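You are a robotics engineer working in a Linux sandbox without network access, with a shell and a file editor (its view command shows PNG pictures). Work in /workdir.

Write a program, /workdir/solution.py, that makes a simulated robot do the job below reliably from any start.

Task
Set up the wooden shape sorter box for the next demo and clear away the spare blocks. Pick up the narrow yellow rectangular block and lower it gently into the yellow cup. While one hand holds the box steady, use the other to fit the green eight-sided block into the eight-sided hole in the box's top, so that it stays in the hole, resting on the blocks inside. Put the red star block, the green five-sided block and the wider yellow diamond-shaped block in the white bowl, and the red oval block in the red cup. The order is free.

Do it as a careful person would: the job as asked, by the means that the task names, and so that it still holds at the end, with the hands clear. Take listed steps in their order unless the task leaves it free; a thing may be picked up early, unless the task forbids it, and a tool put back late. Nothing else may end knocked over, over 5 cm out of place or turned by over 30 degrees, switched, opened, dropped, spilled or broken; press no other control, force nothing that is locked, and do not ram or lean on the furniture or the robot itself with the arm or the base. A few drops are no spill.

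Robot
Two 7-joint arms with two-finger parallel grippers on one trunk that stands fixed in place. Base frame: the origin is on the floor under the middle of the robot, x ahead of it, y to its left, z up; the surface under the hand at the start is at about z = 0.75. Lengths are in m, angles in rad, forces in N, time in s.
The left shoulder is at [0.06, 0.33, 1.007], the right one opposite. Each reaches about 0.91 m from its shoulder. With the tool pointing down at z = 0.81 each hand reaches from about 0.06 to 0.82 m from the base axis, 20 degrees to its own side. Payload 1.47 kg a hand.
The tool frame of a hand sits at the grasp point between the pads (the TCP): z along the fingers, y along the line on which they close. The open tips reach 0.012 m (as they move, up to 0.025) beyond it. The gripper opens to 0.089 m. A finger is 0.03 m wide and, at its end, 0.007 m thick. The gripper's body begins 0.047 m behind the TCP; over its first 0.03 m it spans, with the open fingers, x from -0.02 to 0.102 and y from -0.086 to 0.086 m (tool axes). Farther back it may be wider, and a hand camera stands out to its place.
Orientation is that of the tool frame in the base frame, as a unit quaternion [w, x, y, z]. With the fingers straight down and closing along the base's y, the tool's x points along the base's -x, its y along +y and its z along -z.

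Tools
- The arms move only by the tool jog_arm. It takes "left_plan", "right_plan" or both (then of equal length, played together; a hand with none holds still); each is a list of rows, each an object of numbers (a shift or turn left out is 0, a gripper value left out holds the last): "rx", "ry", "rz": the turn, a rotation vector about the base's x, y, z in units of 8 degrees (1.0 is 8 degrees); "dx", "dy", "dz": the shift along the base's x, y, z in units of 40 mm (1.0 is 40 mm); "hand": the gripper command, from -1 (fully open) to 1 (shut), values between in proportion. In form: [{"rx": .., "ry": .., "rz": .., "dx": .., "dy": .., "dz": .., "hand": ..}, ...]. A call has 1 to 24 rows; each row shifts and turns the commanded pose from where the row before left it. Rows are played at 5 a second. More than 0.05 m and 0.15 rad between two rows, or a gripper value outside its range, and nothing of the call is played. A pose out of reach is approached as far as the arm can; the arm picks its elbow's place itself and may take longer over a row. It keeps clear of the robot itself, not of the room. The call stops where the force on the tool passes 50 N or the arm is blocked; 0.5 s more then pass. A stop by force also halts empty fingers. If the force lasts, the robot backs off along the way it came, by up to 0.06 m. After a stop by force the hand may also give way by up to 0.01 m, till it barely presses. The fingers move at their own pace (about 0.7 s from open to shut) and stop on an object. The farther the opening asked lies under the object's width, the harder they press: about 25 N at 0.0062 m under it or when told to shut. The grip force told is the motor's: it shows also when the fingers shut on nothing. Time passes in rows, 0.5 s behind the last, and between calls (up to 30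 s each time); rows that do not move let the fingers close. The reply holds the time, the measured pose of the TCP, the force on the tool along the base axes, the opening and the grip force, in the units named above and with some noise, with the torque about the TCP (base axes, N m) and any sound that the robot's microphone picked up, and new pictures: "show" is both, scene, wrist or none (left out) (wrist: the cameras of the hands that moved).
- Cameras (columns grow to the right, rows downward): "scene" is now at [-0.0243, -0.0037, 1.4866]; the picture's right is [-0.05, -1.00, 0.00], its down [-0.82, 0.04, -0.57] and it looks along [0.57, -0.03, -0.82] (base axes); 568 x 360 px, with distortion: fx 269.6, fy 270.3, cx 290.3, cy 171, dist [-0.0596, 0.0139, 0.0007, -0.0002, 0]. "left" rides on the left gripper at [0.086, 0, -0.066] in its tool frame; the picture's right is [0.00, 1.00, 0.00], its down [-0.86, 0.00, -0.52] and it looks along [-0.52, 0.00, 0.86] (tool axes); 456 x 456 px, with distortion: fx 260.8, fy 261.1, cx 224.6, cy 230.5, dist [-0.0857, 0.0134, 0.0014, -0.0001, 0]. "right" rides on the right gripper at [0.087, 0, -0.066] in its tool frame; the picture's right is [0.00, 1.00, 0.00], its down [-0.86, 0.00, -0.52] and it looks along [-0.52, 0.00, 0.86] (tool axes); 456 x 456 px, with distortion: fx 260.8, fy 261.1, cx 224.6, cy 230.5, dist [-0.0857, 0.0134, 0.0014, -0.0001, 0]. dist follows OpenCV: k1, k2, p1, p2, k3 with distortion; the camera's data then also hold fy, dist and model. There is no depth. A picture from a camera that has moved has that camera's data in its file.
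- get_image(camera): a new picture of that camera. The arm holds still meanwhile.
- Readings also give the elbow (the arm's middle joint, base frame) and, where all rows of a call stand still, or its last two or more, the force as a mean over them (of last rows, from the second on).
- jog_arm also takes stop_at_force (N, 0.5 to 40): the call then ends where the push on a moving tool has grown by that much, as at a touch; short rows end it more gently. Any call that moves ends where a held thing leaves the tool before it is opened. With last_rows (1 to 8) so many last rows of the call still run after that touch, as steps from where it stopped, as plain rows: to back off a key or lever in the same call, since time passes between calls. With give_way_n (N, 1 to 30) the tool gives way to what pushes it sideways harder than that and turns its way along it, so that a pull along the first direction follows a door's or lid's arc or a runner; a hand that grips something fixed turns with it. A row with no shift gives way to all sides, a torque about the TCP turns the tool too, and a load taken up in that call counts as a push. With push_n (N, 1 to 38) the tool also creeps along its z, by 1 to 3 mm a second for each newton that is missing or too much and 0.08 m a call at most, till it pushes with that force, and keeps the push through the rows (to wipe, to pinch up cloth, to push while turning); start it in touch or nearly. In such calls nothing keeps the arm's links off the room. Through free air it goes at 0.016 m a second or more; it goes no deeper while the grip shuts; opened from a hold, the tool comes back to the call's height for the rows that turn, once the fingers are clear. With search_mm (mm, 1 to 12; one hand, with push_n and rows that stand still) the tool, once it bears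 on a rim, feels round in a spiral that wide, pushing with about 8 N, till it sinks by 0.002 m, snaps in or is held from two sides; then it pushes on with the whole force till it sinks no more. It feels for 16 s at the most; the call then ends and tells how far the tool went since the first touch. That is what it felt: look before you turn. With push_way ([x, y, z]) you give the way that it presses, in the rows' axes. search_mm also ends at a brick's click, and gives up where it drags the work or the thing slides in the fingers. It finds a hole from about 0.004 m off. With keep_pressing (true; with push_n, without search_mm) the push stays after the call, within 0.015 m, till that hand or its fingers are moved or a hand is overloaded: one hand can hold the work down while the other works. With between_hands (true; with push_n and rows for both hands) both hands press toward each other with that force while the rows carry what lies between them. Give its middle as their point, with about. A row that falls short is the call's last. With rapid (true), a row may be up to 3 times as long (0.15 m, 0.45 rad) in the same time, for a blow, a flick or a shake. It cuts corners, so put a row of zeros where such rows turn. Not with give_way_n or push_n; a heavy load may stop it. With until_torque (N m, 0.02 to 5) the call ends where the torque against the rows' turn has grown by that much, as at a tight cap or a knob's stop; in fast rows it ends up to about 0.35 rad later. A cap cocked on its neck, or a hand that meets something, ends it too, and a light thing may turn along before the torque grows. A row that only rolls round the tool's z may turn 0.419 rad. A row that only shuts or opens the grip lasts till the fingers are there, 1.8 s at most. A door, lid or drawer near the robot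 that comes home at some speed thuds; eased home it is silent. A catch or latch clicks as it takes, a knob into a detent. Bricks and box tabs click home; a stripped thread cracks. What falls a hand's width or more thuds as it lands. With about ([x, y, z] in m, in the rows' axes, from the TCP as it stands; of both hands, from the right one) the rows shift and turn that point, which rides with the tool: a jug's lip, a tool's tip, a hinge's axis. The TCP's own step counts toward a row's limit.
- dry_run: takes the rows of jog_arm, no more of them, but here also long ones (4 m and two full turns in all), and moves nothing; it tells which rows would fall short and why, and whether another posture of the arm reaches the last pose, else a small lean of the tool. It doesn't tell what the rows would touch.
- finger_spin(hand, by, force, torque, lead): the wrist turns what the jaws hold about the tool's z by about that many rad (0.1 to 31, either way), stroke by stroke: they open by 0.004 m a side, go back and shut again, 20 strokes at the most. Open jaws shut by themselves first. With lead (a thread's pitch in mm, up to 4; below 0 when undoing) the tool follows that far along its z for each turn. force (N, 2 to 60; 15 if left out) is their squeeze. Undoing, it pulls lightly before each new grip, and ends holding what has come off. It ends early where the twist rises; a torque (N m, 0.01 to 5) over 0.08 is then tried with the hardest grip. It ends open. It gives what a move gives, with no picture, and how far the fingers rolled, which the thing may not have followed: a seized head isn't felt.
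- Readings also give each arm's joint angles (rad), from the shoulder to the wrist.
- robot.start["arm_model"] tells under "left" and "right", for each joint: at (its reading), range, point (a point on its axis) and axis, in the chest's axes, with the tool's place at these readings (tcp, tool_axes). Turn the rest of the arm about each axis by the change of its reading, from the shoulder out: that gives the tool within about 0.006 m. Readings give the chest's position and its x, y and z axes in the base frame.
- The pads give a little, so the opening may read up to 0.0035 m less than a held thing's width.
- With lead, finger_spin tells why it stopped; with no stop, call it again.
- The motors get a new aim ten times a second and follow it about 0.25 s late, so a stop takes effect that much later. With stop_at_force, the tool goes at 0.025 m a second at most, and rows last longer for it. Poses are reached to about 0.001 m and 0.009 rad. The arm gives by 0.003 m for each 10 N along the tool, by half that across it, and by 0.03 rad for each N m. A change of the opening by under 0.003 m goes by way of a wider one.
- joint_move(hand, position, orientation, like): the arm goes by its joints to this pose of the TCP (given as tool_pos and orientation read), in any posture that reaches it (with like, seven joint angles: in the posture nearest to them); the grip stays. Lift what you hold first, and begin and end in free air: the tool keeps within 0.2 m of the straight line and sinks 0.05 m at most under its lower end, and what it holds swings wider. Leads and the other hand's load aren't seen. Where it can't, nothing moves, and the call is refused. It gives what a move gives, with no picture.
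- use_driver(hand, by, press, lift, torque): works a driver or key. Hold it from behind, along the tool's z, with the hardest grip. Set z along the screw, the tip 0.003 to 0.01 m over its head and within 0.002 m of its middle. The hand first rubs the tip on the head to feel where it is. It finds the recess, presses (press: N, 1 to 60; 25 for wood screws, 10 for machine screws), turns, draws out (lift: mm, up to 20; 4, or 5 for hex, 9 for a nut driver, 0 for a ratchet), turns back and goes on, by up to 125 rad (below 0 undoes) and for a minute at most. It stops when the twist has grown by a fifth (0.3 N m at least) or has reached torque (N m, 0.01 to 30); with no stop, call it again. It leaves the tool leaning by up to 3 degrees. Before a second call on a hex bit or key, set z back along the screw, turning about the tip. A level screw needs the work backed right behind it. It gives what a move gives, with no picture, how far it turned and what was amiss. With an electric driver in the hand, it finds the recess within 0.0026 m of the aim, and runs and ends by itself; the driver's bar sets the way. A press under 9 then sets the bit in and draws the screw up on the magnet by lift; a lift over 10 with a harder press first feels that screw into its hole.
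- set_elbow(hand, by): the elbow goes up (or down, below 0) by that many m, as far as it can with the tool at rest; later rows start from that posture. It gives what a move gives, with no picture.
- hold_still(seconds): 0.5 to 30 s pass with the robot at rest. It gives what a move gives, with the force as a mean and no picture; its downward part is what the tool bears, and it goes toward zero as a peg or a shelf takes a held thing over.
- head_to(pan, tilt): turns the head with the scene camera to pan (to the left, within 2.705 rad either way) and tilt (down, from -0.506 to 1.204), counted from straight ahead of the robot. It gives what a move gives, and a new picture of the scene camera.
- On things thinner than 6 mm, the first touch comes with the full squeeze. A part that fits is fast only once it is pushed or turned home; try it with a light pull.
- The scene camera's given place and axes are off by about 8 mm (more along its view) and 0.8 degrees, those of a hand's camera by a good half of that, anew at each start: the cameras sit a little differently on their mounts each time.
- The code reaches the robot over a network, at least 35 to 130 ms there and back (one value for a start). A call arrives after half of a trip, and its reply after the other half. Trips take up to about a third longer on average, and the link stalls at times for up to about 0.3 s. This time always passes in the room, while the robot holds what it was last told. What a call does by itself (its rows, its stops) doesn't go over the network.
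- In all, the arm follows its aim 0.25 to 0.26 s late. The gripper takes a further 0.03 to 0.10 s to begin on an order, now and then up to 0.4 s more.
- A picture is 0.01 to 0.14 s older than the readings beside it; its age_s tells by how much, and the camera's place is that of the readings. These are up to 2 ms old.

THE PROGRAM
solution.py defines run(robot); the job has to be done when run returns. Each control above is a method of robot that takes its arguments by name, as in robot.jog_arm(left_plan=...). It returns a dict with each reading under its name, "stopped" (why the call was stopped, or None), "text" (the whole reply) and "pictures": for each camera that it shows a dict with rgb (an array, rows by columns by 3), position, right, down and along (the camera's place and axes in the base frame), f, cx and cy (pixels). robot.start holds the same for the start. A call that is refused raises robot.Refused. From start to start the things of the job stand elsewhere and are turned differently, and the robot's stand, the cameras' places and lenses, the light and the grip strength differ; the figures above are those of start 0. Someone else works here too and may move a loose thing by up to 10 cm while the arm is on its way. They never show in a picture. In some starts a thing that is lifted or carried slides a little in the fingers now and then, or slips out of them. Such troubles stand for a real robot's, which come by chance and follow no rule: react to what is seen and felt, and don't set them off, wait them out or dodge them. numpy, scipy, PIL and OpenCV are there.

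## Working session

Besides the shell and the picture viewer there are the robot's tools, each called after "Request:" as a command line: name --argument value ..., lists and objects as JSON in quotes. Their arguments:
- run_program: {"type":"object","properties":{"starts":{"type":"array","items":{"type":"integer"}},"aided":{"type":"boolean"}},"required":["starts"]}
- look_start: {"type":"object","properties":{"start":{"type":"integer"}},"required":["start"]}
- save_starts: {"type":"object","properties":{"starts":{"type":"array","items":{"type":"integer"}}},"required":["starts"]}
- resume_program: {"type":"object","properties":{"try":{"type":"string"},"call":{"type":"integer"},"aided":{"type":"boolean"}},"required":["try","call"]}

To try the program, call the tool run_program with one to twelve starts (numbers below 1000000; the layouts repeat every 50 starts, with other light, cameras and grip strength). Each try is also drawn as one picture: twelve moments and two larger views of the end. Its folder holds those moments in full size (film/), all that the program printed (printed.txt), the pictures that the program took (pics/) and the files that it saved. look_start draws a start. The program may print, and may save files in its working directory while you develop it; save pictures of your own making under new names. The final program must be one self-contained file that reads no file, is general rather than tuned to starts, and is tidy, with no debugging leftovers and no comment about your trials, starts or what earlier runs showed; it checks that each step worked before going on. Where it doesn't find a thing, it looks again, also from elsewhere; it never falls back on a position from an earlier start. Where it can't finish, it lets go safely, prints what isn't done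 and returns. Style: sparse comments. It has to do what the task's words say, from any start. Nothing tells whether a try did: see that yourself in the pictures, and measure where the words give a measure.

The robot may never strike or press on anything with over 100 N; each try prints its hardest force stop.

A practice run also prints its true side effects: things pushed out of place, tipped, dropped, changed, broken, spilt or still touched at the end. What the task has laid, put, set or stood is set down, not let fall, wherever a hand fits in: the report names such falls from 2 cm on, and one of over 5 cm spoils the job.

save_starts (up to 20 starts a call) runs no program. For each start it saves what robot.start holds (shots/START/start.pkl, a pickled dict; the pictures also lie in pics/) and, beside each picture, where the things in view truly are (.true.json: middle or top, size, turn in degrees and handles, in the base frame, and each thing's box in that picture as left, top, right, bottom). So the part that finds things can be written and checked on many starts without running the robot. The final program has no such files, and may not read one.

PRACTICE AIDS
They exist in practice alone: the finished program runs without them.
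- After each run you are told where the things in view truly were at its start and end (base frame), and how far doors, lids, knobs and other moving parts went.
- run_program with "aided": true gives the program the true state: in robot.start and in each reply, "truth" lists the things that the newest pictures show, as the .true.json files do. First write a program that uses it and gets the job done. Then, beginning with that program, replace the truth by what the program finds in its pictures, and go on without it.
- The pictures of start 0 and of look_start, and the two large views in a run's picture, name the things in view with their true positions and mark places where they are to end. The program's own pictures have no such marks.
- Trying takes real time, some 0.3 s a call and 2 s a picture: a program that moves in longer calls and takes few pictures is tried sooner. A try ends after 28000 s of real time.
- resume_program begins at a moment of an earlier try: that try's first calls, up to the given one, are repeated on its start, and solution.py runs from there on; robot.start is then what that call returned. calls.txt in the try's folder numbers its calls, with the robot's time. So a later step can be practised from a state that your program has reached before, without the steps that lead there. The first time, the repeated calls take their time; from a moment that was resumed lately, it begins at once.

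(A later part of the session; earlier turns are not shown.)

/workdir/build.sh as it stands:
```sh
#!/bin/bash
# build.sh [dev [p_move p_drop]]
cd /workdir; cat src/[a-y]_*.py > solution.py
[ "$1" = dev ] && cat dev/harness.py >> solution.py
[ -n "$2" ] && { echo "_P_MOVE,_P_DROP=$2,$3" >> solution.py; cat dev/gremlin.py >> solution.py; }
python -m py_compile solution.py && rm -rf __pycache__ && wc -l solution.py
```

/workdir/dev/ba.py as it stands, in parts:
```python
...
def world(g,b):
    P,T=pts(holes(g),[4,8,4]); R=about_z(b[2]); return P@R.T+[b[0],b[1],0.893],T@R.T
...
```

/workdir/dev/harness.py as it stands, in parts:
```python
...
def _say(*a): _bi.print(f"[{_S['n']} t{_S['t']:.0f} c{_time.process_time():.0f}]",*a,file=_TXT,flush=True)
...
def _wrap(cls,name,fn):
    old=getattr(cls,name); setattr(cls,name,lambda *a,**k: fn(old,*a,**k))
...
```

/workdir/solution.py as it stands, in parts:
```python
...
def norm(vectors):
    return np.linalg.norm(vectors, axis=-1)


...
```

```bash
cd /workdir && ./build.sh dev && cat dev/sum.sh dev/show.sh && cat dev/gremlin.py
```

```text
1687 solution.py
#!/bin/bash
# sum.sh prefix : the notable lines of each try
for d in /workdir/runs/$1_start*; do echo "# $(basename $d)"; grep -hE "GREMLIN|PRINT|LOST|NOT SEEN|push_home|in_goal.*octagon|STOP .*(50|blocked|left the)" $d/log.txt | cut -c1-125 | head -${2:-12}
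grep -h slip_out $d/log.txt | awk '{printf "%s ", $6} END{print ""}'
python - $d/log.txt <<'P'
import re,sys
out=[]
for l in open(sys.argv[1]):
    m=re.search(r'\[(\d+) .*fit +(\d+) s([-\d.]+) moved \[(.*?)\] \[(.*?)\]',l)
    if m:
        a=[float(x) for x in m[4].split()]; b=[float(x) for x in m[5].split()]
        if max(map(abs,a))>3 or max(map(abs,b))>6 or float(m[3])<0.34: out.append(f'{m[1]}:s{m[3]} {a} {b}')
    m=re.search(r'\[(\d+) .*see (\d+) ([a-z ]+) \[.* sp(\d+) ERR \[(.*?)\]',l)
    if m and max(abs(float(x)) for x in m[5].split())>max(3,int(m[4])): out.append(f'see{m[2]} {m[3]} sp{m[4]} {m[5]}')
if out: print('  ',' | '.join(out[:8]))
P
done
#!/bin/bash
# show.sh run from to [all]
f=/workdir/runs/$1/log.txt
if [ "$4" = all ]; then awk -F'[][ ]' -v a=$2 -v b=$3 '$2>=a && $2<=b' $f | grep -v "jog_arm . 1 {'show" | cut -c1-${5:-175}
else awk -F'[][ ]' -v a=$2 -v b=$3 '$2>=a && $2<=b' $f | grep -v "^\[[0-9]* t[0-9]* c[0-9]*\]     " | cut -c1-150; fi


# ======== dev gremlin: false beliefs stand in for moved things; forced drops
_R=np.random.default_rng(); _G={'skip':0,'did':set()}
def _shift(j,name,tag):
    w=j.world
    if tag in _G['did'] or name not in w.things or _R.random()>_P_MOVE: return
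    _G['did'].add(tag); t=w.things[name]
    for _ in range(40):
        d=np.r_[heading(_R.uniform(0,6.283))*_R.uniform(0.02,0.1),0]
        m=t.moved(d,[0,0,_R.uniform(-.5,.5)])
        if t.bottom>0.8 or not(0.33<m.centre[0]<0.78 and -0.42<m.centre[1]<0.3): continue
        if all(o.beside(m.centre)>t.shape.radius+0.02 for o in w.things.values() if o is not t and o.bottom<0.8):
            m.spread=0.005; w.things[name]=m; _G['skip']=int(_R.random()<.5 and name!='box'); _say('GREMLIN',name,np.round(d,3),'skip',_G['skip']); return
def _gpick(old,j,name):
    _shift(j,name,name); return old(j,name)
_wrap(Job,'pick',_gpick)
def _gset(old,j,hand,goal):
    if goal and (hand.held.name,'drop') not in _G['did'] and _R.random()<_P_DROP:
        _G['did'].add((hand.held.name,'drop')); g=j.world.things[goal]
        p=hand.pose.copy(); p[:2]+=_R.uniform(0.1,0.9)*(g.centre[:2]-p[:2]); p[2]=max(p[2],0.93); j.travel(hand,p)
        _say('GREMLIN drop',hand.held.name); hand.robot.jog_arm(**{hand.side+'_plan':[{'hand':0.0}]+[{'dz':0.0}]*2}); hand.robot.jog_arm(**{hand.side+'_plan':[{'hand':1.0}]})
    if goal: _shift(j,goal,(goal,hand.held.name))
    return old(j,hand,goal)
_wrap(Job,'set_down',_gset)
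def _gfit(old,j,hand):
    if 'odrop' not in _G['did'] and _R.random()<_P_DROP:
        _G['did'].add('odrop'); g=j.world.things['box']
        p=hand.pose.copy(); p[:2]+=_R.uniform(0.1,1)*(g.centre[:2]-p[:2]); p[2]=max(p[2],0.98); j.travel(hand,p)
        _say('GREMLIN drop',hand.held.name); hand.robot.jog_arm(**{hand.side+'_plan':[{'hand':0.0}]+[{'dz':0.0}]*2}); hand.robot.jog_arm(**{hand.side+'_plan':[{'hand':1.0}]})
    _shift(j,'box','box'); return old(j,hand)
_wrap(Job,'fit',_gfit)
def _gsee(old,w,v):
    if _G['skip']: _G['skip']=0; _S.pop('inhand',None); return
    old(w,v)
_wrap(World,'see',_gsee)
```

Request:
run_program --starts '[47,97]' --aided true

```text
start 47: the program ran to its end; ended at 422 s after 216 calls; force stops 0; side effects: none; picture: runs/026_start47/film.png
truly, at the start (base frame, m): rectangle block middle [0.842, 0.123, 0.913], turned 16.0 degrees; cup yellow top [0.623, 0.033, 0.754], turned -46.0 degrees; shape sorter box middle [0.792, 0.134, 0.821], turned 31.0 degrees; octagon block middle [0.493, 0.099, 0.77], turned -49.0 degrees; octagon hole top [0.785, 0.092, 0.886], turned 31.0 degrees; star block middle [0.413, 0.163, 0.77], turned -20.0 degrees; bowl top [0.734, -0.372, 0.757], turned 12.0 degrees; pentagon block middle [0.78, -0.071, 0.77], turned -55.0 degrees; diamond block middle [0.559, -0.093, 0.77], turned 44.0 degrees; oval block middle [0.533, 0.018, 0.77], turned 145.0 degrees; cup red top [0.807, -0.164, 0.754], turned -179.0 degrees
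truly, at the end (base frame, m): rectangle block middle [0.623, 0.029, 0.774], turned -120.0 degrees; cup yellow top [0.622, 0.031, 0.754], turned -47.0 degrees; shape sorter box middle [0.792, 0.134, 0.821], turned 31.0 degrees; octagon block middle [0.784, 0.092, 0.877], turned -151.0 degrees; octagon hole top [0.785, 0.092, 0.886], turned 31.0 degrees; star block middle [0.75, -0.392, 0.782], turned -131.0 degrees; bowl top [0.738, -0.372, 0.757], turned 12.0 degrees; pentagon block middle [0.763, -0.349, 0.79], turned -13.0 degrees; diamond block middle [0.725, -0.363, 0.778], turned 27.0 degrees; oval block middle [0.81, -0.162, 0.774], turned 105.0 degrees; cup red top [0.807, -0.164, 0.754], turned -179.0 degrees; round peg middle [0.577, -0.54, 0.784], turned -90.0 degrees; square peg middle [0.577, -0.59, 0.784], turned -90.0 degrees; sorting tray middle [0.542, -0.6, 0.762], turned -90.0 degrees
truly, parts that move: sliding lid slides from 0 (shut) to 120 (open) mm: -0 at the start, -0 to -0 on the way, -0 at the end

start 97: the program ran to its end; ended at 416 s after 216 calls; force stops 0; side effects: none; picture: runs/026_start97/film.png
truly, at the start (base frame, m): rectangle block middle [0.842, 0.123, 0.913], turned 16.0 degrees; shape sorter box middle [0.792, 0.134, 0.821], turned 31.0 degrees; octagon block middle [0.493, 0.099, 0.77], turned -49.0 degrees; octagon hole top [0.785, 0.092, 0.886], turned 31.0 degrees; star block middle [0.413, 0.163, 0.77], turned -20.0 degrees; bowl top [0.734, -0.372, 0.757], turned 12.0 degrees; pentagon block middle [0.78, -0.071, 0.77], turned -55.0 degrees; diamond block middle [0.559, -0.093, 0.77], turned 44.0 degrees; oval block middle [0.533, 0.018, 0.77], turned 145.0 degrees; cup red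 top [0.807, -0.164, 0.754], turned -179.0 degrees
truly, at the end (base frame, m): rectangle block middle [0.624, 0.033, 0.774], turned -120.0 degrees; cup yellow top [0.624, 0.033, 0.754], turned -46.0 degrees; shape sorter box middle [0.792, 0.134, 0.821], turned 31.0 degrees; octagon block middle [0.785, 0.094, 0.876], turned -148.0 degrees; octagon hole top [0.785, 0.092, 0.886], turned 31.0 degrees; star block middle [0.74, -0.4, 0.781], turned 35.0 degrees; bowl top [0.743, -0.378, 0.757], turned 6.0 degrees; pentagon block middle [0.773, -0.375, 0.787], turned -23.0 degrees; diamond block middle [0.737, -0.364, 0.777], turned 24.0 degrees; oval block middle [0.809, -0.163, 0.774], turned 91.0 degrees; cup red top [0.807, -0.164, 0.754], turned -179.0 degrees; round peg middle [0.577, -0.54, 0.784], turned -90.0 degrees; square peg middle [0.577, -0.59, 0.784], turned -90.0 degrees; sorting tray middle [0.542, -0.6, 0.762], turned -90.0 degrees
truly, parts that move: sliding lid slides from 0 (shut) to 120 (open) mm: -0 at the start, -0 to -0 on the way, -0 at the end
```

View /workdir/runs/026_start47/film.png

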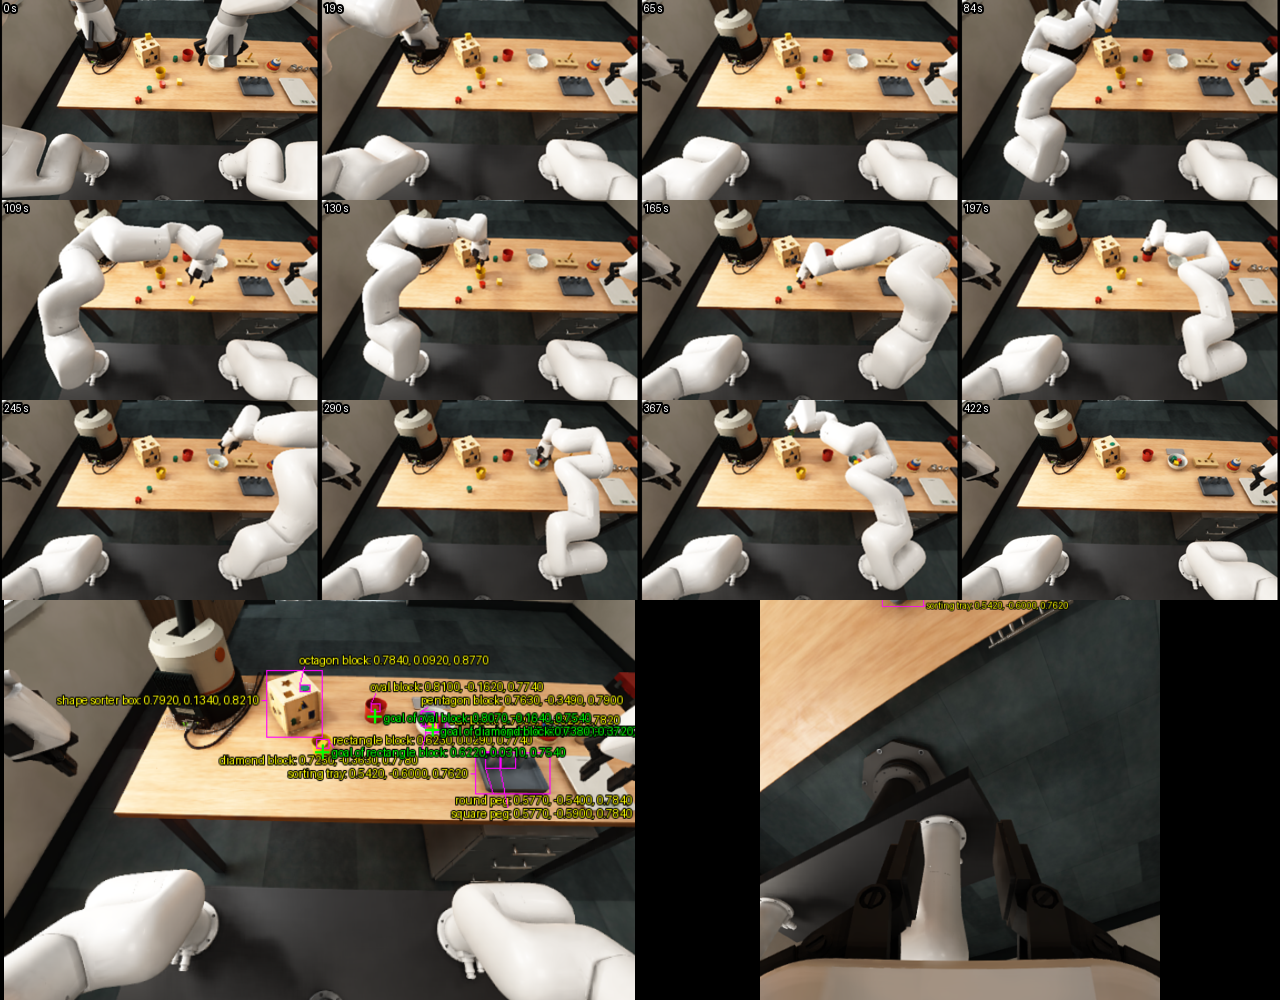

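```bash
cd /workdir && dev/sum.sh 026; dev/show.sh 026_start47 178 220 all 190; echo; dev/show.sh 026_start97 185 220
```

```text
# 026_start47
[204 t399 c76]  in_goal 50 octagon [0.786 0.092 0.892] s0.93 sp4 ERR [ 1.6  0.4 16. ] 2 tilt 0/3
[204 t399 c76] == push_home []
s0.92 s0.56 s0.92 s0.58 
# 026_start97
[204 t393 c76]  in_goal 51 octagon [0.788 0.095 0.892] s0.98 sp3 ERR [ 2.9  1.6 16. ] 1 tilt 0/3
[204 t393 c76] == push_home []
s0.91 s0.52 s0.89 s0.57 
   113:s0.82 [0.1, 0.1, 4.9] [0.4, -0.5, 0.4] | 185:s0.76 [-4.5, -0.8, 4.6] [-0.5, 2.2, 0.4]
[178 t353 c71]   see 44 octagon [0.495 0.099 0.77 ] s0.89 sp3 ERR [ 1.6 -0.2  0. ] 0 tilt 0/0
[178 t353 c72]  grasp octagon right [ 0.499  0.094  0.798  2.29  -0.461  0.527] cost 7.7 direct True w 0.0323
[179 t354 c72]     jog_arm r 2   pos [0.4991, 0.094, 0.8197] f [-0.1, -0.5, 0.3] of 0.3 w 0.048 0.1 J [ 0.2  0.8  0.5  1.5  0.4  1.  -2. ] el 1.1768 
[180 t356 c72]     jog_arm r 6 {'stop_at_force': 5}  pos [0.4982, 0.0931, 0.7979] f [0.1, -0.5, -0.6] of -1.2 w 0.048 0.0 J [ 0.2  0.8  0.5  1.5  0.4  1.  -2. ] el 1.1663 
[180 t356 c72]  lower (5,) False miss [-0.7 -0.8  0.2  4.6 -1.5  2.1]
[181 t358 c72]     jog_arm r 1  {'hand': 1.0} pos [0.4978, 0.0933, 0.7977] f [-0.2, 0.1, 0.8] of -0.9 w 0.0333 28.7 J [ 0.2  0.8  0.5  1.5  0.4  1.  -2. ] el 1.1663 
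[182 t358 c72]     jog_arm r 1   pos [0.4979, 0.0933, 0.7977] f [0.2, -0.8, -0.1] of -0.7 w 0.0333 27.7 J [ 0.2  0.8  0.5  1.5  0.4  1.  -2. ] el 1.1663 
[183 t359 c72]   fit  45 s0.63 moved [ 0.  -0.1  0.4] [ 0.  -0.4 -0.4]
[183 t359 c72]   held octagon [0.494 0.099 0.77 ] s0.00 sp3 ERR [ 1.4 -0.1  0. ] 1 tilt 0/0 [ 0.415 -0.    -0.419]
[184 t361 c72]     jog_arm r 4   pos [0.5005, 0.0961, 0.8581] f [0.5, -0.1, -0.8] of -0.5 w 0.0333 27.6 J [ 0.2  0.7  0.5  1.5  0.4  1.1 -1.9] el 1.1887 
[184 t361 c72] == fit []
[184 t361 c72]  steadying [0.779 0.09  0.923 0.535 0.612 0.364] [ 0.784  0.197  0.921  2.356  0.53  -0.53 ] 4.4
[184 t361 c72]  travel right [0.779 0.09  1.013 0.535 0.612 0.364]
[185 t367 c72]     jog_arm r 24   pos [0.7772, 0.086, 1.013] f [0.3, -0.9, 0.7] of -0.3 w 0.0333 27.8 J [ 0.6  0.9 -0.1  0.9  0.1  0.6 -0.1] el 1.1514 
[186 t368 c73]     jog_arm r 2   pos [0.7787, 0.0904, 1.0121] f [-0.2, 0.1, -0.8] of 0.6 w 0.0333 28.2 J [ 0.6  0.9 -0.1  0.9  0.1  0.6 -0.1] el 1.1449 
[187 t368 c73]   fit  46 s0.73 moved [ 1.2 -0.4  0.5] [-0.2 -0.2  0.1]
[187 t368 c73]   held octagon [0.786 0.094 0.985] s0.00 sp3 ERR [-0.1 -0.1 -0.3] -0 tilt 0/1 [ 0.415 -0.    -0.419]
[187 t368 c73]   see 46 box [0.792 0.133 0.822] s0.75 sp6 ERR [ 0.1 -1.   0.5] 0 tilt 0/0
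[187 t368 c73]  steadying [0.777 0.088 0.923 0.546 0.61  0.373] [ 0.782  0.196  0.921  2.356  0.53  -0.53 ] 3.0
[188 t370 c73]     jog_arm l 1  {'hand': 1.0} pos [0.281, 0.5015, 1.1005] f [1.0, 0.1, -1.3] of -0.4 w 0.0002 22.6 J [-0.2 -0.7 -0.3  2.2 -0.2  1.6  0.1] el 1.2589 
[189 t371 c73]     jog_arm l 1   pos [0.281, 0.5015, 1.1005] f [-0.3, 0.4, 0.5] of 0.0 w 0.0002 23.3 J [-0.2 -0.7 -0.3  2.2 -0.2  1.6  0.1] el 1.2589 
[189 t371 c73]  travel left [ 0.782  0.196  0.946  2.356  0.53  -0.53 ]
[190 t376 c73]     jog_arm l 22   pos [0.7802, 0.1951, 0.9451] f [0.3, 0.0, -0.2] of -0.6 w 0.0002 22.5 J [ 0.1  0.6 -0.   1.5  0.9  0.6  1.8] el 1.2207 
[191 t377 c74]   fit  47 s0.73 moved [-0.2 -0.  -0. ] [-0.1 -0.1  0.3]
[191 t377 c74]   held octagon [0.786 0.094 0.984] s0.00 sp3 ERR [ 0.7 -0.6  0.3] -1 tilt 0/1 [ 0.415 -0.    -0.419]
[191 t377 c74]   see 47 box [0.792 0.133 0.822] s0.78 sp6 ERR [ 0.2 -1.   0.5] 0 tilt 0/0
[191 t377 c74] == press []
[192 t381 c74]     jog_arm l 18 {'stop_at_force': 4}  pos [0.7841, 0.1952, 0.9211] f [-0.4, 0.4, -0.1] of -0.1 w 0.0002 22.6 J [ 0.1  0.6 -0.   1.5  0.9  0.6  1.8] el 1.2096 STOP stopped in 
[192 t381 c74]       text: stopped in row 16 (left hand): the force on the tool changed by as much as was asked; the commanded pose now lies on the row's line, as far along as the tool got
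[192 t381 c74]  lower (4, 0.002) True miss [ 2.2 -0.6  8.6 -7.2 -1.3 -4.1]
[193 t383 c74]     jog_arm l 6 {'push_n': 10, 'push_way': [0, 0, -1], 'keep_pressing': True}  pos [0.7842, 0.1953, 0.921] f [-2.7, 0.5, 10.6] of 1.4 w 0.0002 22.2 J [0.1 0.6 0.  1.5 0.9 0.6 
[194 t384 c74]     jog_arm r 5   pos [0.7766, 0.089, 0.9747] f [-0.1, 0.1, 0.6] of 10.7 w 0.0333 27.5 J [ 0.6  0.9 -0.1  1.   0.1  0.5 -0.1] el 1.1454 
[195 t385 c74]   fit  48 s0.70 moved [-0.5 -0.1  0.5] [-0.1  0.1  0. ]
[195 t385 c74]   held octagon [0.783 0.093 0.946] s0.00 sp3 ERR [ 0.4 -0.4 -0.6] -0 tilt 0/1 [ 0.415 -0.    -0.419]
[195 t385 c74]   see 48 box [0.792 0.133 0.822] s0.72 sp5 ERR [ 0.2 -0.9  0.5] 0 tilt 0/0
[196 t387 c74]     jog_arm r 3   pos [0.7788, 0.0881, 0.9574] f [0.1, -0.2, -0.6] of 11.0 w 0.0333 27.7 J [ 0.6  0.9 -0.1  1.   0.1  0.5 -0.1] el 1.1454 
[197 t388 c75]   fit  49 s0.69 moved [ 0.1  0.  -0.2] [-0.  -0.   0.1]
[197 t388 c75]   held octagon [0.785 0.092 0.93 ] s0.00 sp3 ERR [ 0.5 -0.2 -0.3] -1 tilt 0/1 [ 0.415 -0.    -0.419]
[197 t388 c75]   see 49 box [0.792 0.133 0.822] s0.71 sp5 ERR [ 0.5 -1.1  0.5] 0 tilt 0/0
[198 t390 c75]     jog_arm r 5   pos [0.7776, 0.0889, 0.9441] f [0.0, -0.1, 0.3] of 10.8 w 0.0333 27.8 J [ 0.6  0.9 -0.1  1.   0.1  0.5 -0.1] el 1.1427 
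[199 t393 c75]     jog_arm r 10 {'stop_at_force': 5}  pos [0.778, 0.0865, 0.9373] f [1.0, 2.1, 1.6] of 10.5 w 0.0333 28.2 J [ 0.6  0.9 -0.   1.1  0.1  0.4 -0.1] el 1.1413 
[199 t393 c75]  lower (5, 0.001) False miss [-0.1 -1.4  1.5  0.1 -0.7  3.7]
[200 t395 c75]     jog_arm r 9 {'stop_at_force': 8}  pos [0.7787, 0.0871, 0.9215] f [0.1, 1.3, -0.8] of 9.5 w 0.0333 28.3 J [ 0.6  1.  -0.   1.1  0.1  0.4 -0.1] el 1.1318 
[200 t395 c75]  lower (8, 0.002) False miss [ 0.6 -0.8 -1.1 -0.5 -2.4  0.8]
[201 t396 c75]     jog_arm r 1  {'hand': 0.11685393258426957} pos [0.7796, 0.087, 0.9218] f [0.7, -0.3, 0.4] of 11.0 w 0.039 0.0 J [ 0.6  1.  -0.   1.   0.1  0.4 -0.1] el 1.1318 
[202 t397 c75]     jog_arm r 1   pos [0.7795, 0.087, 0.9218] f [-0.4, 0.2, 0.1] of 10.4 w 0.039 0.1 J [ 0.6  1.  -0.   1.   0.1  0.4 -0.1] el 1.1318 
[203 t398 c75]     jog_arm r 4   pos [0.7785, 0.0878, 0.9616] f [0.9, -0.5, -0.1] of 10.3 w 0.039 0.0 J [ 0.6  0.9 -0.1  1.   0.1  0.5 -0.1] el 1.1477 
[204 t399 c75]   see 50 box [0.792 0.133 0.822] s0.70 sp5 ERR [ 0.4 -0.9  0.5] 0 tilt 0/0
[204 t399 c76]  in_goal 50 octagon [0.786 0.092 0.892] s0.93 sp4 ERR [ 1.6  0.4 16. ] 2 tilt 0/3
[204 t399 c76] == push_home []
[205 t400 c76]     jog_arm r 1  {'hand': 1.0} pos [0.779, 0.0877, 0.9621] f [0.5, -0.2, 0.1] of 9.8 w 0.0 20.1 J [ 0.6  0.9 -0.1  1.   0.1  0.5 -0.1] el 1.141 
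[206 t401 c76]     jog_arm r 1   pos [0.7787, 0.0878, 0.9621] f [-0.7, -0.4, 0.8] of 9.9 w 0.0 20.8 J [ 0.6  0.9 -0.1  1.   0.1  0.5 -0.1] el 1.141 
[207 t402 c76]     jog_arm r 2   pos [0.7826, 0.0897, 0.9621] f [0.4, -0.2, -0.2] of 9.5 w 0.0 20.2 J [ 0.6  0.9 -0.1  1.   0.1  0.5 -0.1] el 1.1352 
[208 t406 c76]     jog_arm r 14 {'stop_at_force': 10}  pos [0.7824, 0.0899, 0.9251] f [0.4, -0.9, -0.5] of 10.6 w 0.0 20.9 J [ 0.6  1.  -0.   1.   0.1  0.4 -0.1] el 1.1255 
[208 t406 c76]  lower (10, 0.003) False miss [ 0.4 -0.3  0.4 -2.1  0.5 -0.5]
[209 t407 c76]     jog_arm r 3   pos [0.7835, 0.0901, 0.9534] f [-0.5, 0.3, -0.2] of 9.8 w 0.0 20.9 J [ 0.6  1.  -0.1  1.   0.1  0.5 -0.1] el 1.1327 
[210 t408 c76]     jog_arm r 1  {'hand': 0.1235955056179775} pos [0.7838, 0.0896, 0.9536] f [-0.1, 0.5, 0.1] of 10.6 w 0.0388 0.1 J [ 0.5  1.  -0.   1.   0.1  0.5 -0.1] el 1.1351 
[211 t409 c76]     jog_arm r 1   pos [0.7838, 0.0896, 0.9536] f [-0.2, -0.3, -0.8] of 9.7 w 0.0388 0.0 J [ 0.5  1.  -0.   1.   0.1  0.5 -0.1] el 1.1351 
[212 t410 c76]     jog_arm l 3   pos [0.7845, 0.1956, 0.9399] f [0.1, 0.0, -0.7] of -0.2 w 0.0002 22.8 J [ 0.1  0.6 -0.   1.5  0.9  0.6  1.8] el 1.2151 
[213 t411 c76]     jog_arm l 2   pos [0.7824, 0.1957, 0.9514] f [-0.7, -1.0, 0.0] of -0.2 w 0.0002 22.7 J [ 0.1  0.6 -0.   1.5  0.9  0.6  1.8] el 1.2204 
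[213 t411 c76] == finish []
[213 t411 c76]  travel left [0.28 0.5  1.1  0.5  0.   0.  ]
[214 t416 c76]     jog_arm l 22   pos [0.2831, 0.4967, 1.0996] f [-0.2, -0.1, -0.3] of -0.2 w 0.0002 22.7 J [-0.1 -0.7 -0.3  2.2 -0.2  1.6  0.1] el 1.2617 
[214 t416 c76]  travel right [ 0.28 -0.5   1.1  -0.5   0.    0.  ]
[215 t421 c76]     jog_arm r 24   pos [0.2801, -0.5017, 1.0989] f [-0.1, 0.4, 0.1] of -0.6 w 0.0388 0.0 J [ 0.  -0.8 -0.4  2.2 -0.3  1.6  0.2] el 1.2543 
[216 t422 c76]     jog_arm r 2   pos [0.2809, -0.5013, 1.0993] f [0.2, -0.2, -0.1] of -0.4 w 0.0388 0.0 J [ 0.  -0.8 -0.4  2.2 -0.3  1.6  0.2] el 1.2531 
[216 t422 c76] END

[185 t359 c72]   fit  46 s0.76 moved [-4.5 -0.8  4.6] [-0.5  2.2  0.4]
[185 t359 c72]   held octagon [0.785 0.093 0.977] s0.00 sp3 ERR [-0.1  0.6 -1.4] 1 tilt 3/5 [ 0.795  0.    -0.671]
[185 t359 c73]   see 46 box [0.793 0.135 0.822] s0.79 sp6 ERR [0.7 0.8 0.5] 0 tilt 0/0
[185 t359 c73]  steadying [0.782 0.091 0.923 0.542 0.578 0.356] [ 0.783  0.198  0.921  2.356  0.53  -0.53 ] 3.3
[185 t359 c73]  travel right [0.782 0.091 1.013 0.542 0.578 0.356]
[187 t361 c73]   fit  47 s0.76 moved [0.4 0.  0.1] [-0.1  0.3  0.5]
[187 t361 c73]   held octagon [0.785 0.092 0.98 ] s0.00 sp3 ERR [ 0.4  0.4 -1. ] -0 tilt 0/2 [ 0.795  0.    -0.671]
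[187 t361 c73]   see 47 box [0.793 0.135 0.822] s0.78 sp6 ERR [0.7 0.7 0.5] 0 tilt 0/0
[187 t361 c73]  steadying [0.782 0.091 0.923 0.554 0.571 0.356] [ 0.782  0.197  0.921  2.356  0.53  -0.53 ] 1.8
[189 t364 c74]  travel left [ 0.782  0.197  0.946  2.356  0.53  -0.53 ]
[191 t369 c74]   fit  48 s0.76 moved [ 0.2 -0.1  0. ] [-0.1  0.2 -0.1]
[191 t369 c74]   held octagon [0.786 0.093 0.98 ] s0.00 sp3 ERR [ 0.5  0.5 -0.9] -0 tilt 0/2 [ 0.795  0.    -0.671]
[191 t369 c74]   see 48 box [0.793 0.135 0.822] s0.75 sp6 ERR [0.7 0.8 0.5] 0 tilt 0/0
[191 t369 c74] == press []
[192 t374 c74]  lower (4, 0.002) True miss [ 0.1  0.6  8.6 -2.4 -1.9 -2. ]
[195 t378 c75]   fit  49 s0.73 moved [ 0.3  0.  -0.2] [-0.1  0.3 -0.2]
[195 t378 c75]   held octagon [0.784 0.094 0.948] s0.00 sp3 ERR [ 0.3  0.8 -0.1] 0 tilt 0/2 [ 0.795  0.    -0.671]
[195 t378 c75]   see 49 box [0.793 0.135 0.822] s0.72 sp5 ERR [0.5 0.9 0.5] 0 tilt 0/0
[197 t381 c75]   fit  50 s0.70 moved [-0.4  0.3  0.3] [0.  0.2 0.1]
[197 t381 c75]   held octagon [0.786 0.094 0.927] s0.00 sp3 ERR [ 0.2 -0.1 -1. ] 0 tilt 0/1 [ 0.795  0.    -0.671]
[197 t381 c76]   see 50 box [0.793 0.134 0.822] s0.67 sp5 ERR [0.7 0.4 0.5] 0 tilt 0/0
[199 t386 c76]  lower (5, 0.001) False miss [ 0.6 -1.5  0.6 -0.4  0.9 -2.3]
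[200 t388 c76]  lower (8, 0.002) False miss [ 0.5  0.8 -0.8  8.3 -1.9  4. ]
[204 t393 c76]   see 51 box [0.793 0.135 0.822] s0.62 sp5 ERR [0.8 0.5 0.5] 0 tilt 0/0
[204 t393 c76]  in_goal 51 octagon [0.788 0.095 0.892] s0.98 sp3 ERR [ 2.9  1.6 16. ] 1 tilt 0/3
[204 t393 c76] == push_home []
[208 t400 c76]  lower (10, 0.003) False miss [-0.3 -1.3  0.   0.   0.   0. ]
[213 t405 c76] == finish []
[213 t405 c76]  travel left [0.28 0.5  1.1  0.5  0.   0.  ]
[214 t410 c76]  travel right [ 0.28 -0.5   1.1  -0.5   0.    0.  ]
[216 t416 c76] END
```

```bash
cd /workdir && ./build.sh dev && cat >> solution.py <<'E'

# ======== dev: force steep leans
_LEAN=float(np.random.default_rng().choice([0.85,1.0])); _say('FORCED',_LEAN)
_grasps_on=grasps_on
def grasps_on(hand,block):
    for g in _grasps_on(hand,block):
        lean=norm(g.pose[4:])
        if (block.name=='octagon' or block.bottom>0.85) and abs(lean-_LEAN)>0.03: g.cost+=30
        yield g
def _only(old,j,name):
    if name in('rectangle','octagon'): return old(j,name)
    j.world.done.add(name)
_wrap(Job,'transfer',_only)
E
python -m py_compile solution.py && rm -rf __pycache__
```

```text
1687 solution.py
```

Request:
run_program --starts '[2,8,14,34,44,47]' --aided true

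```text
start 2: the program ran to its end; ended at 251 s after 126 calls; force stops 0; side effects: none; picture: runs/027_start2/film.png
truly, at the start (base frame, m): rectangle block middle [0.725, 0.238, 0.913], turned 110.0 degrees; cup yellow top [0.743, 0.013, 0.754], turned 173.0 degrees; shape sorter box middle [0.718, 0.188, 0.821], turned 126.0 degrees; octagon block middle [0.395, 0.308, 0.77], turned -111.0 degrees; octagon hole top [0.76, 0.184, 0.886], turned 126.0 degrees; star block middle [0.457, 0.009, 0.77], turned 105.0 degrees; bowl top [0.433, -0.37, 0.757], turned -12.0 degrees; pentagon block middle [0.575, -0.359, 0.77], turned 167.0 degrees; diamond block middle [0.341, -0.149, 0.77], turned 39.0 degrees; oval block middle [0.475, 0.192, 0.77], turned -66.0 degrees; cup red top [0.665, -0.324, 0.754], turned -15.0 degrees; bowl middle [0.433, -0.37, 0.778], turned -12.0 degrees
truly, at the end (base frame, m): rectangle block middle [0.746, 0.014, 0.774], turned 90.0 degrees; cup yellow top [0.743, 0.014, 0.754], turned 172.0 degrees; shape sorter box middle [0.718, 0.188, 0.821], turned 126.0 degrees; octagon block middle [0.759, 0.183, 0.876], turned 171.0 degrees; octagon hole top [0.76, 0.184, 0.886], turned 126.0 degrees; star block middle [0.457, 0.009, 0.77], turned 105.0 degrees; bowl top [0.433, -0.37, 0.757], turned -12.0 degrees; pentagon block middle [0.575, -0.359, 0.77], turned 167.0 degrees; diamond block middle [0.341, -0.149, 0.77], turned 39.0 degrees; oval block middle [0.475, 0.192, 0.77], turned -66.0 degrees; cup red top [0.665, -0.324, 0.754], turned -15.0 degrees; round peg middle [0.485, -0.534, 0.784], turned -90.0 degrees; bowl middle [0.433, -0.37, 0.778], turned -12.0 degrees; square peg middle [0.485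, -0.584, 0.784], turned -90.0 degrees; sorting tray middle [0.45, -0.594, 0.762], turned -90.0 degrees; hexagonal peg middle [0.485, -0.634, 0.784], turned -90.0 degrees
truly, parts that move: sliding lid slides from 0 (shut) to 120 (open) mm: -0 at the start, -0 to -0 on the way, -0 at the end

start 8: the program ran to its end; ended at 733 s after 495 calls; force stops 0; side effects: none; picture: runs/027_start8/film.png
truly, at the start (base frame, m): rectangle block middle [0.758, 0.243, 0.913], turned 131.0 degrees; cup yellow top [0.797, 0.017, 0.754], turned -93.0 degrees; shape sorter box middle [0.77, 0.194, 0.821], turned 147.0 degrees; octagon block middle [0.407, 0.33, 0.77], turned 110.0 degrees; octagon hole top [0.811, 0.205, 0.886], turned 147.0 degrees; star block middle [0.462, 0.164, 0.77], turned -129.0 degrees; bowl top [0.522, -0.369, 0.757], turned 81.0 degrees; pentagon block middle [0.593, -0.003, 0.77], turned 131.0 degrees; diamond block middle [0.456, 0.033, 0.77], turned 162.0 degrees; oval block middle [0.651, -0.104, 0.77], turned -133.0 degrees; cup red top [0.713, -0.248, 0.754], turned 147.0 degrees
truly, at the end (base frame, m): rectangle block middle [0.797, 0.017, 0.774], turned -105.0 degrees; cup yellow top [0.797, 0.017, 0.754], turned -93.0 degrees; shape sorter box middle [0.77, 0.194, 0.821], turned 147.0 degrees; octagon block middle [0.541, 0.28, 0.77], turned 0.0 degrees; octagon hole top [0.811, 0.205, 0.886], turned 147.0 degrees; star block middle [0.462, 0.164, 0.77], turned -129.0 degrees; bowl top [0.522, -0.369, 0.757], turned 81.0 degrees; pentagon block middle [0.593, -0.003, 0.77], turned 131.0 degrees; diamond block middle [0.456, 0.033, 0.77], turned 162.0 degrees; oval block middle [0.651, -0.104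, 0.77], turned -133.0 degrees; cup red top [0.713, -0.248, 0.754], turned 147.0 degrees; round peg middle [0.535, -0.518, 0.784], turned -90.0 degrees; square peg middle [0.535, -0.568, 0.784], turned -90.0 degrees; sorting tray middle [0.5, -0.578, 0.762], turned -90.0 degrees; hexagonal peg middle [0.535, -0.618, 0.784], turned -90.0 degrees; bowl middle [0.522, -0.369, 0.778], turned 81.0 degrees
truly, parts that move: sliding lid slides from 0 (shut) to 120 (open) mm: -0 at the start, -0 to -0 on the way, -0 at the end; controller turret turns from 0 (shut) to -50 (open) degrees: 0 at the start, 0 to 0 on the way, 0 at the end
495 Not done: the octagon block is not in the box.

start 14: the program ran to its end; ended at 225 s after 112 calls; force stops 0; side effects: none; picture: runs/027_start14/film.png
truly, at the start (base frame, m): rectangle block middle [0.667, 0.121, 0.913], turned 135.0 degrees; cup yellow top [0.627, -0.175, 0.754], turned -101.0 degrees; shape sorter box middle [0.682, 0.073, 0.821], turned 151.0 degrees; octagon block middle [0.378, 0.157, 0.77], turned -179.0 degrees; octagon hole top [0.721, 0.087, 0.886], turned 151.0 degrees; star block middle [0.48, 0.124, 0.77], turned -169.0 degrees; bowl top [0.389, -0.309, 0.757], turned -151.0 degrees; pentagon block middle [0.416, -0.174, 0.77], turned -51.0 degrees; diamond block middle [0.377, -0.098, 0.77], turned 88.0 degrees; oval block middle [0.504, 0.01, 0.77], turned 92.0 degrees; cup red top [0.736, -0.133, 0.754], turned 72.0 degrees; bowl middle [0.389, -0.309, 0.778], turned -151.0 degrees; round power plug middle [0.668, 0.521, 0.771], turned -100.0 degrees; network plug middle [0.672, 0.497, 0.776], turned -100.0 degrees
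truly, at the end (base frame, m): rectangle block middle [0.63, -0.175, 0.774], turned 105.0 degrees; cup yellow top [0.627, -0.176, 0.754], turned -102.0 degrees; shape sorter box middle [0.682, 0.073, 0.821], turned 151.0 degrees; octagon block middle [0.721, 0.087, 0.876], turned 106.0 degrees; octagon hole top [0.721, 0.087, 0.886], turned 151.0 degrees; star block middle [0.48, 0.124, 0.77], turned -169.0 degrees; bowl top [0.389, -0.309, 0.757], turned -151.0 degrees; pentagon block middle [0.416, -0.174, 0.77], turned -51.0 degrees; diamond block middle [0.377, -0.098, 0.77], turned 88.0 degrees; oval block middle [0.504, 0.01, 0.77], turned 92.0 degrees; cup red top [0.736, -0.133, 0.754], turned 72.0 degrees; bowl middle [0.389, -0.309, 0.778], turned -151.0 degrees; round peg middle [0.55, -0.54, 0.784], turned -90.0 degrees; square peg middle [0.55, -0.59, 0.784], turned -90.0 degrees; sorting tray middle [0.515, -0.6, 0.762], turned -90.0 degrees; hexagonal peg middle [0.55, -0.64, 0.784], turned -90.0 degrees
truly, parts that move: sliding lid slides from 0 (shut) to 120 (open) mm: -0 at the start, -0 to -0 on the way, -0 at the end

start 34: the program ran to its end; ended at 719 s after 489 calls; force stops 0; side effects: none; picture: runs/027_start34/film.png
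truly, at the start (base frame, m): rectangle block middle [0.686, 0.112, 0.913], turned -142.0 degrees; cup yellow top [0.449, -0.123, 0.754], turned 157.0 degrees; shape sorter box middle [0.736, 0.121, 0.821], turned -126.0 degrees; octagon block middle [0.451, 0.094, 0.77], turned 2.0 degrees; octagon hole top [0.727, 0.162, 0.886], turned -126.0 degrees; star block middle [0.404, -0.006, 0.77], turned -135.0 degrees; bowl top [0.495, -0.39, 0.757], turned 50.0 degrees; pentagon block middle [0.665, -0.369, 0.77], turned -7.0 degrees; diamond block middle [0.584, -0.247, 0.77], turned -101.0 degrees; oval block middle [0.51, 0.02, 0.77], turned 72.0 degrees; cup red top [0.758, -0.194, 0.754], turned 32.0 degrees; nesting cup middle [0.449, -0.123, 0.78], turned 157.0 degrees; bowl middle [0.495, -0.39, 0.778], turned 50.0 degrees
truly, at the end (base frame, m): rectangle block middle [0.451, -0.122, 0.774], turned -75.0 degrees; cup yellow top [0.449, -0.123, 0.754], turned 157.0 degrees; shape sorter box middle [0.736, 0.121, 0.821], turned -126.0 degrees; octagon block middle [0.536, 0.24, 0.77], turned 29.0 degrees; octagon hole top [0.727, 0.162, 0.886], turned -126.0 degrees; star block middle [0.404, -0.006, 0.77], turned -135.0 degrees; bowl top [0.495, -0.39, 0.757], turned 50.0 degrees; pentagon block middle [0.665, -0.369, 0.77], turned -7.0 degrees; diamond block middle [0.584, -0.247, 0.77], turned -101.0 degrees; oval block middle [0.51, 0.02, 0.77], turned 72.0 degrees; cup red top [0.758, -0.194, 0.754], turned 32.0 degrees; round peg middle [0.475, -0.59, 0.784], turned -90.0 degrees; square peg middle [0.475, -0.64, 0.784], turned -90.0 degrees; bowl middle [0.495, -0.39, 0.778], turned 50.0 degrees; sorting tray middle [0.44, -0.65, 0.762], turned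 -90.0 degrees; hexagonal peg middle [0.475, -0.69, 0.784], turned -90.0 degrees
truly, parts that move: sliding lid slides from 0 (shut) to 120 (open) mm: -0 at the start, -0 to -0 on the way, -0 at the end; controller turret turns from 0 (shut) to -50 (open) degrees: 0 at the start, 0 to 0 on the way, 0 at the end
489 Not done: the octagon block is not in the box.

start 44: the program ran to its end; ended at 734 s after 497 calls; force stops 0; side effects: none; picture: runs/027_start44/film.png
truly, at the start (base frame, m): rectangle block middle [0.744, 0.226, 0.913], turned -161.0 degrees; cup yellow top [0.746, 0.048, 0.754], turned -22.0 degrees; shape sorter box middle [0.794, 0.219, 0.821], turned -145.0 degrees; octagon block middle [0.54, 0.299, 0.77], turned 39.0 degrees; octagon hole top [0.799, 0.261, 0.886], turned -145.0 degrees; star block middle [0.579, 0.065, 0.77], turned -11.0 degrees; bowl top [0.569, -0.307, 0.757], turned 88.0 degrees; pentagon block middle [0.612, -0.096, 0.77], turned 151.0 degrees; diamond block middle [0.757, -0.114, 0.77], turned 2.0 degrees; oval block middle [0.535, 0.146, 0.77], turned 141.0 degrees; cup red top [0.765, -0.276, 0.754], turned -151.0 degrees
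truly, at the end (base frame, m): rectangle block middle [0.748, 0.048, 0.774], turned -104.0 degrees; cup yellow top [0.746, 0.048, 0.754], turned -22.0 degrees; shape sorter box middle [0.794, 0.219, 0.821], turned -145.0 degrees; octagon block middle [0.541, 0.278, 0.77], turned 149.0 degrees; octagon hole top [0.799, 0.261, 0.886], turned -145.0 degrees; star block middle [0.579, 0.065, 0.77], turned -11.0 degrees; bowl top [0.569, -0.307, 0.757], turned 88.0 degrees; pentagon block middle [0.612, -0.096, 0.77], turned 151.0 degrees; diamond block middle [0.757, -0.114, 0.77], turned 2.0 degrees; oval block middle [0.535, 0.146, 0.77], turned 141.0 degrees; round peg middle [0.591, -0.49, 0.784], turned -90.0 degrees; sorting tray middle [0.556, -0.55, 0.762], turned -90.0 degrees; square peg middle [0.591, -0.54, 0.784], turned -90.0 degrees
truly, parts that move: sliding lid slides from 0 (shut) to 120 (open) mm: -0 at the start, -0 to -0 on the way, -0 at the end; controller turret turns from 0 (shut) to -50 (open) degrees: 0 at the start, 0 to 0 on the way, 0 at the end
497 Not done: the octagon block is not in the box.

start 47: the program ran to its end; ended at 697 s after 368 calls; force stops 0; side effects: none; picture: runs/027_start47/film.png
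truly, at the start (base frame, m): rectangle block middle [0.842, 0.123, 0.913], turned 16.0 degrees; cup yellow top [0.623, 0.033, 0.754], turned -46.0 degrees; shape sorter box middle [0.792, 0.134, 0.821], turned 31.0 degrees; octagon block middle [0.493, 0.099, 0.77], turned -49.0 degrees; octagon hole top [0.785, 0.092, 0.886], turned 31.0 degrees; star block middle [0.413, 0.163, 0.77], turned -20.0 degrees; bowl top [0.734, -0.372, 0.757], turned 12.0 degrees; pentagon block middle [0.78, -0.071, 0.77], turned -55.0 degrees; diamond block middle [0.559, -0.093, 0.77], turned 44.0 degrees; oval block middle [0.533, 0.018, 0.77], turned 145.0 degrees; cup red top [0.807, -0.164, 0.754], turned -179.0 degrees
truly, at the end (base frame, m): rectangle block middle [0.623, 0.031, 0.774], turned -120.0 degrees; cup yellow top [0.623, 0.032, 0.754], turned -46.0 degrees; shape sorter box middle [0.792, 0.134, 0.821], turned 31.0 degrees; octagon block middle [0.786, 0.093, 0.877], turned -16.0 degrees; octagon hole top [0.785, 0.093, 0.886], turned 31.0 degrees; star block middle [0.413, 0.163, 0.77], turned -20.0 degrees; bowl top [0.734, -0.372, 0.757], turned 12.0 degrees; pentagon block middle [0.78, -0.071, 0.77], turned -55.0 degrees; diamond block middle [0.559, -0.093, 0.77], turned 44.0 degrees; oval block middle [0.533, 0.018, 0.77], turned 145.0 degrees; cup red top [0.807, -0.164, 0.754], turned -179.0 degrees; round peg middle [0.577, -0.54, 0.784], turned -90.0 degrees; square peg middle [0.577, -0.59, 0.784], turned -90.0 degrees; sorting tray middle [0.542, -0.6, 0.762], turned -90.0 degrees
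truly, parts that move: sliding lid slides from 0 (shut) to 120 (open) mm: -0 at the start, -0 to -0 on the way, -0 at the end
144 octagon: it did not go into the hole.
156 octagon: the box or the block has moved.
202 octagon: it did not go into the hole.
264 octagon: it did not go into the hole.
```

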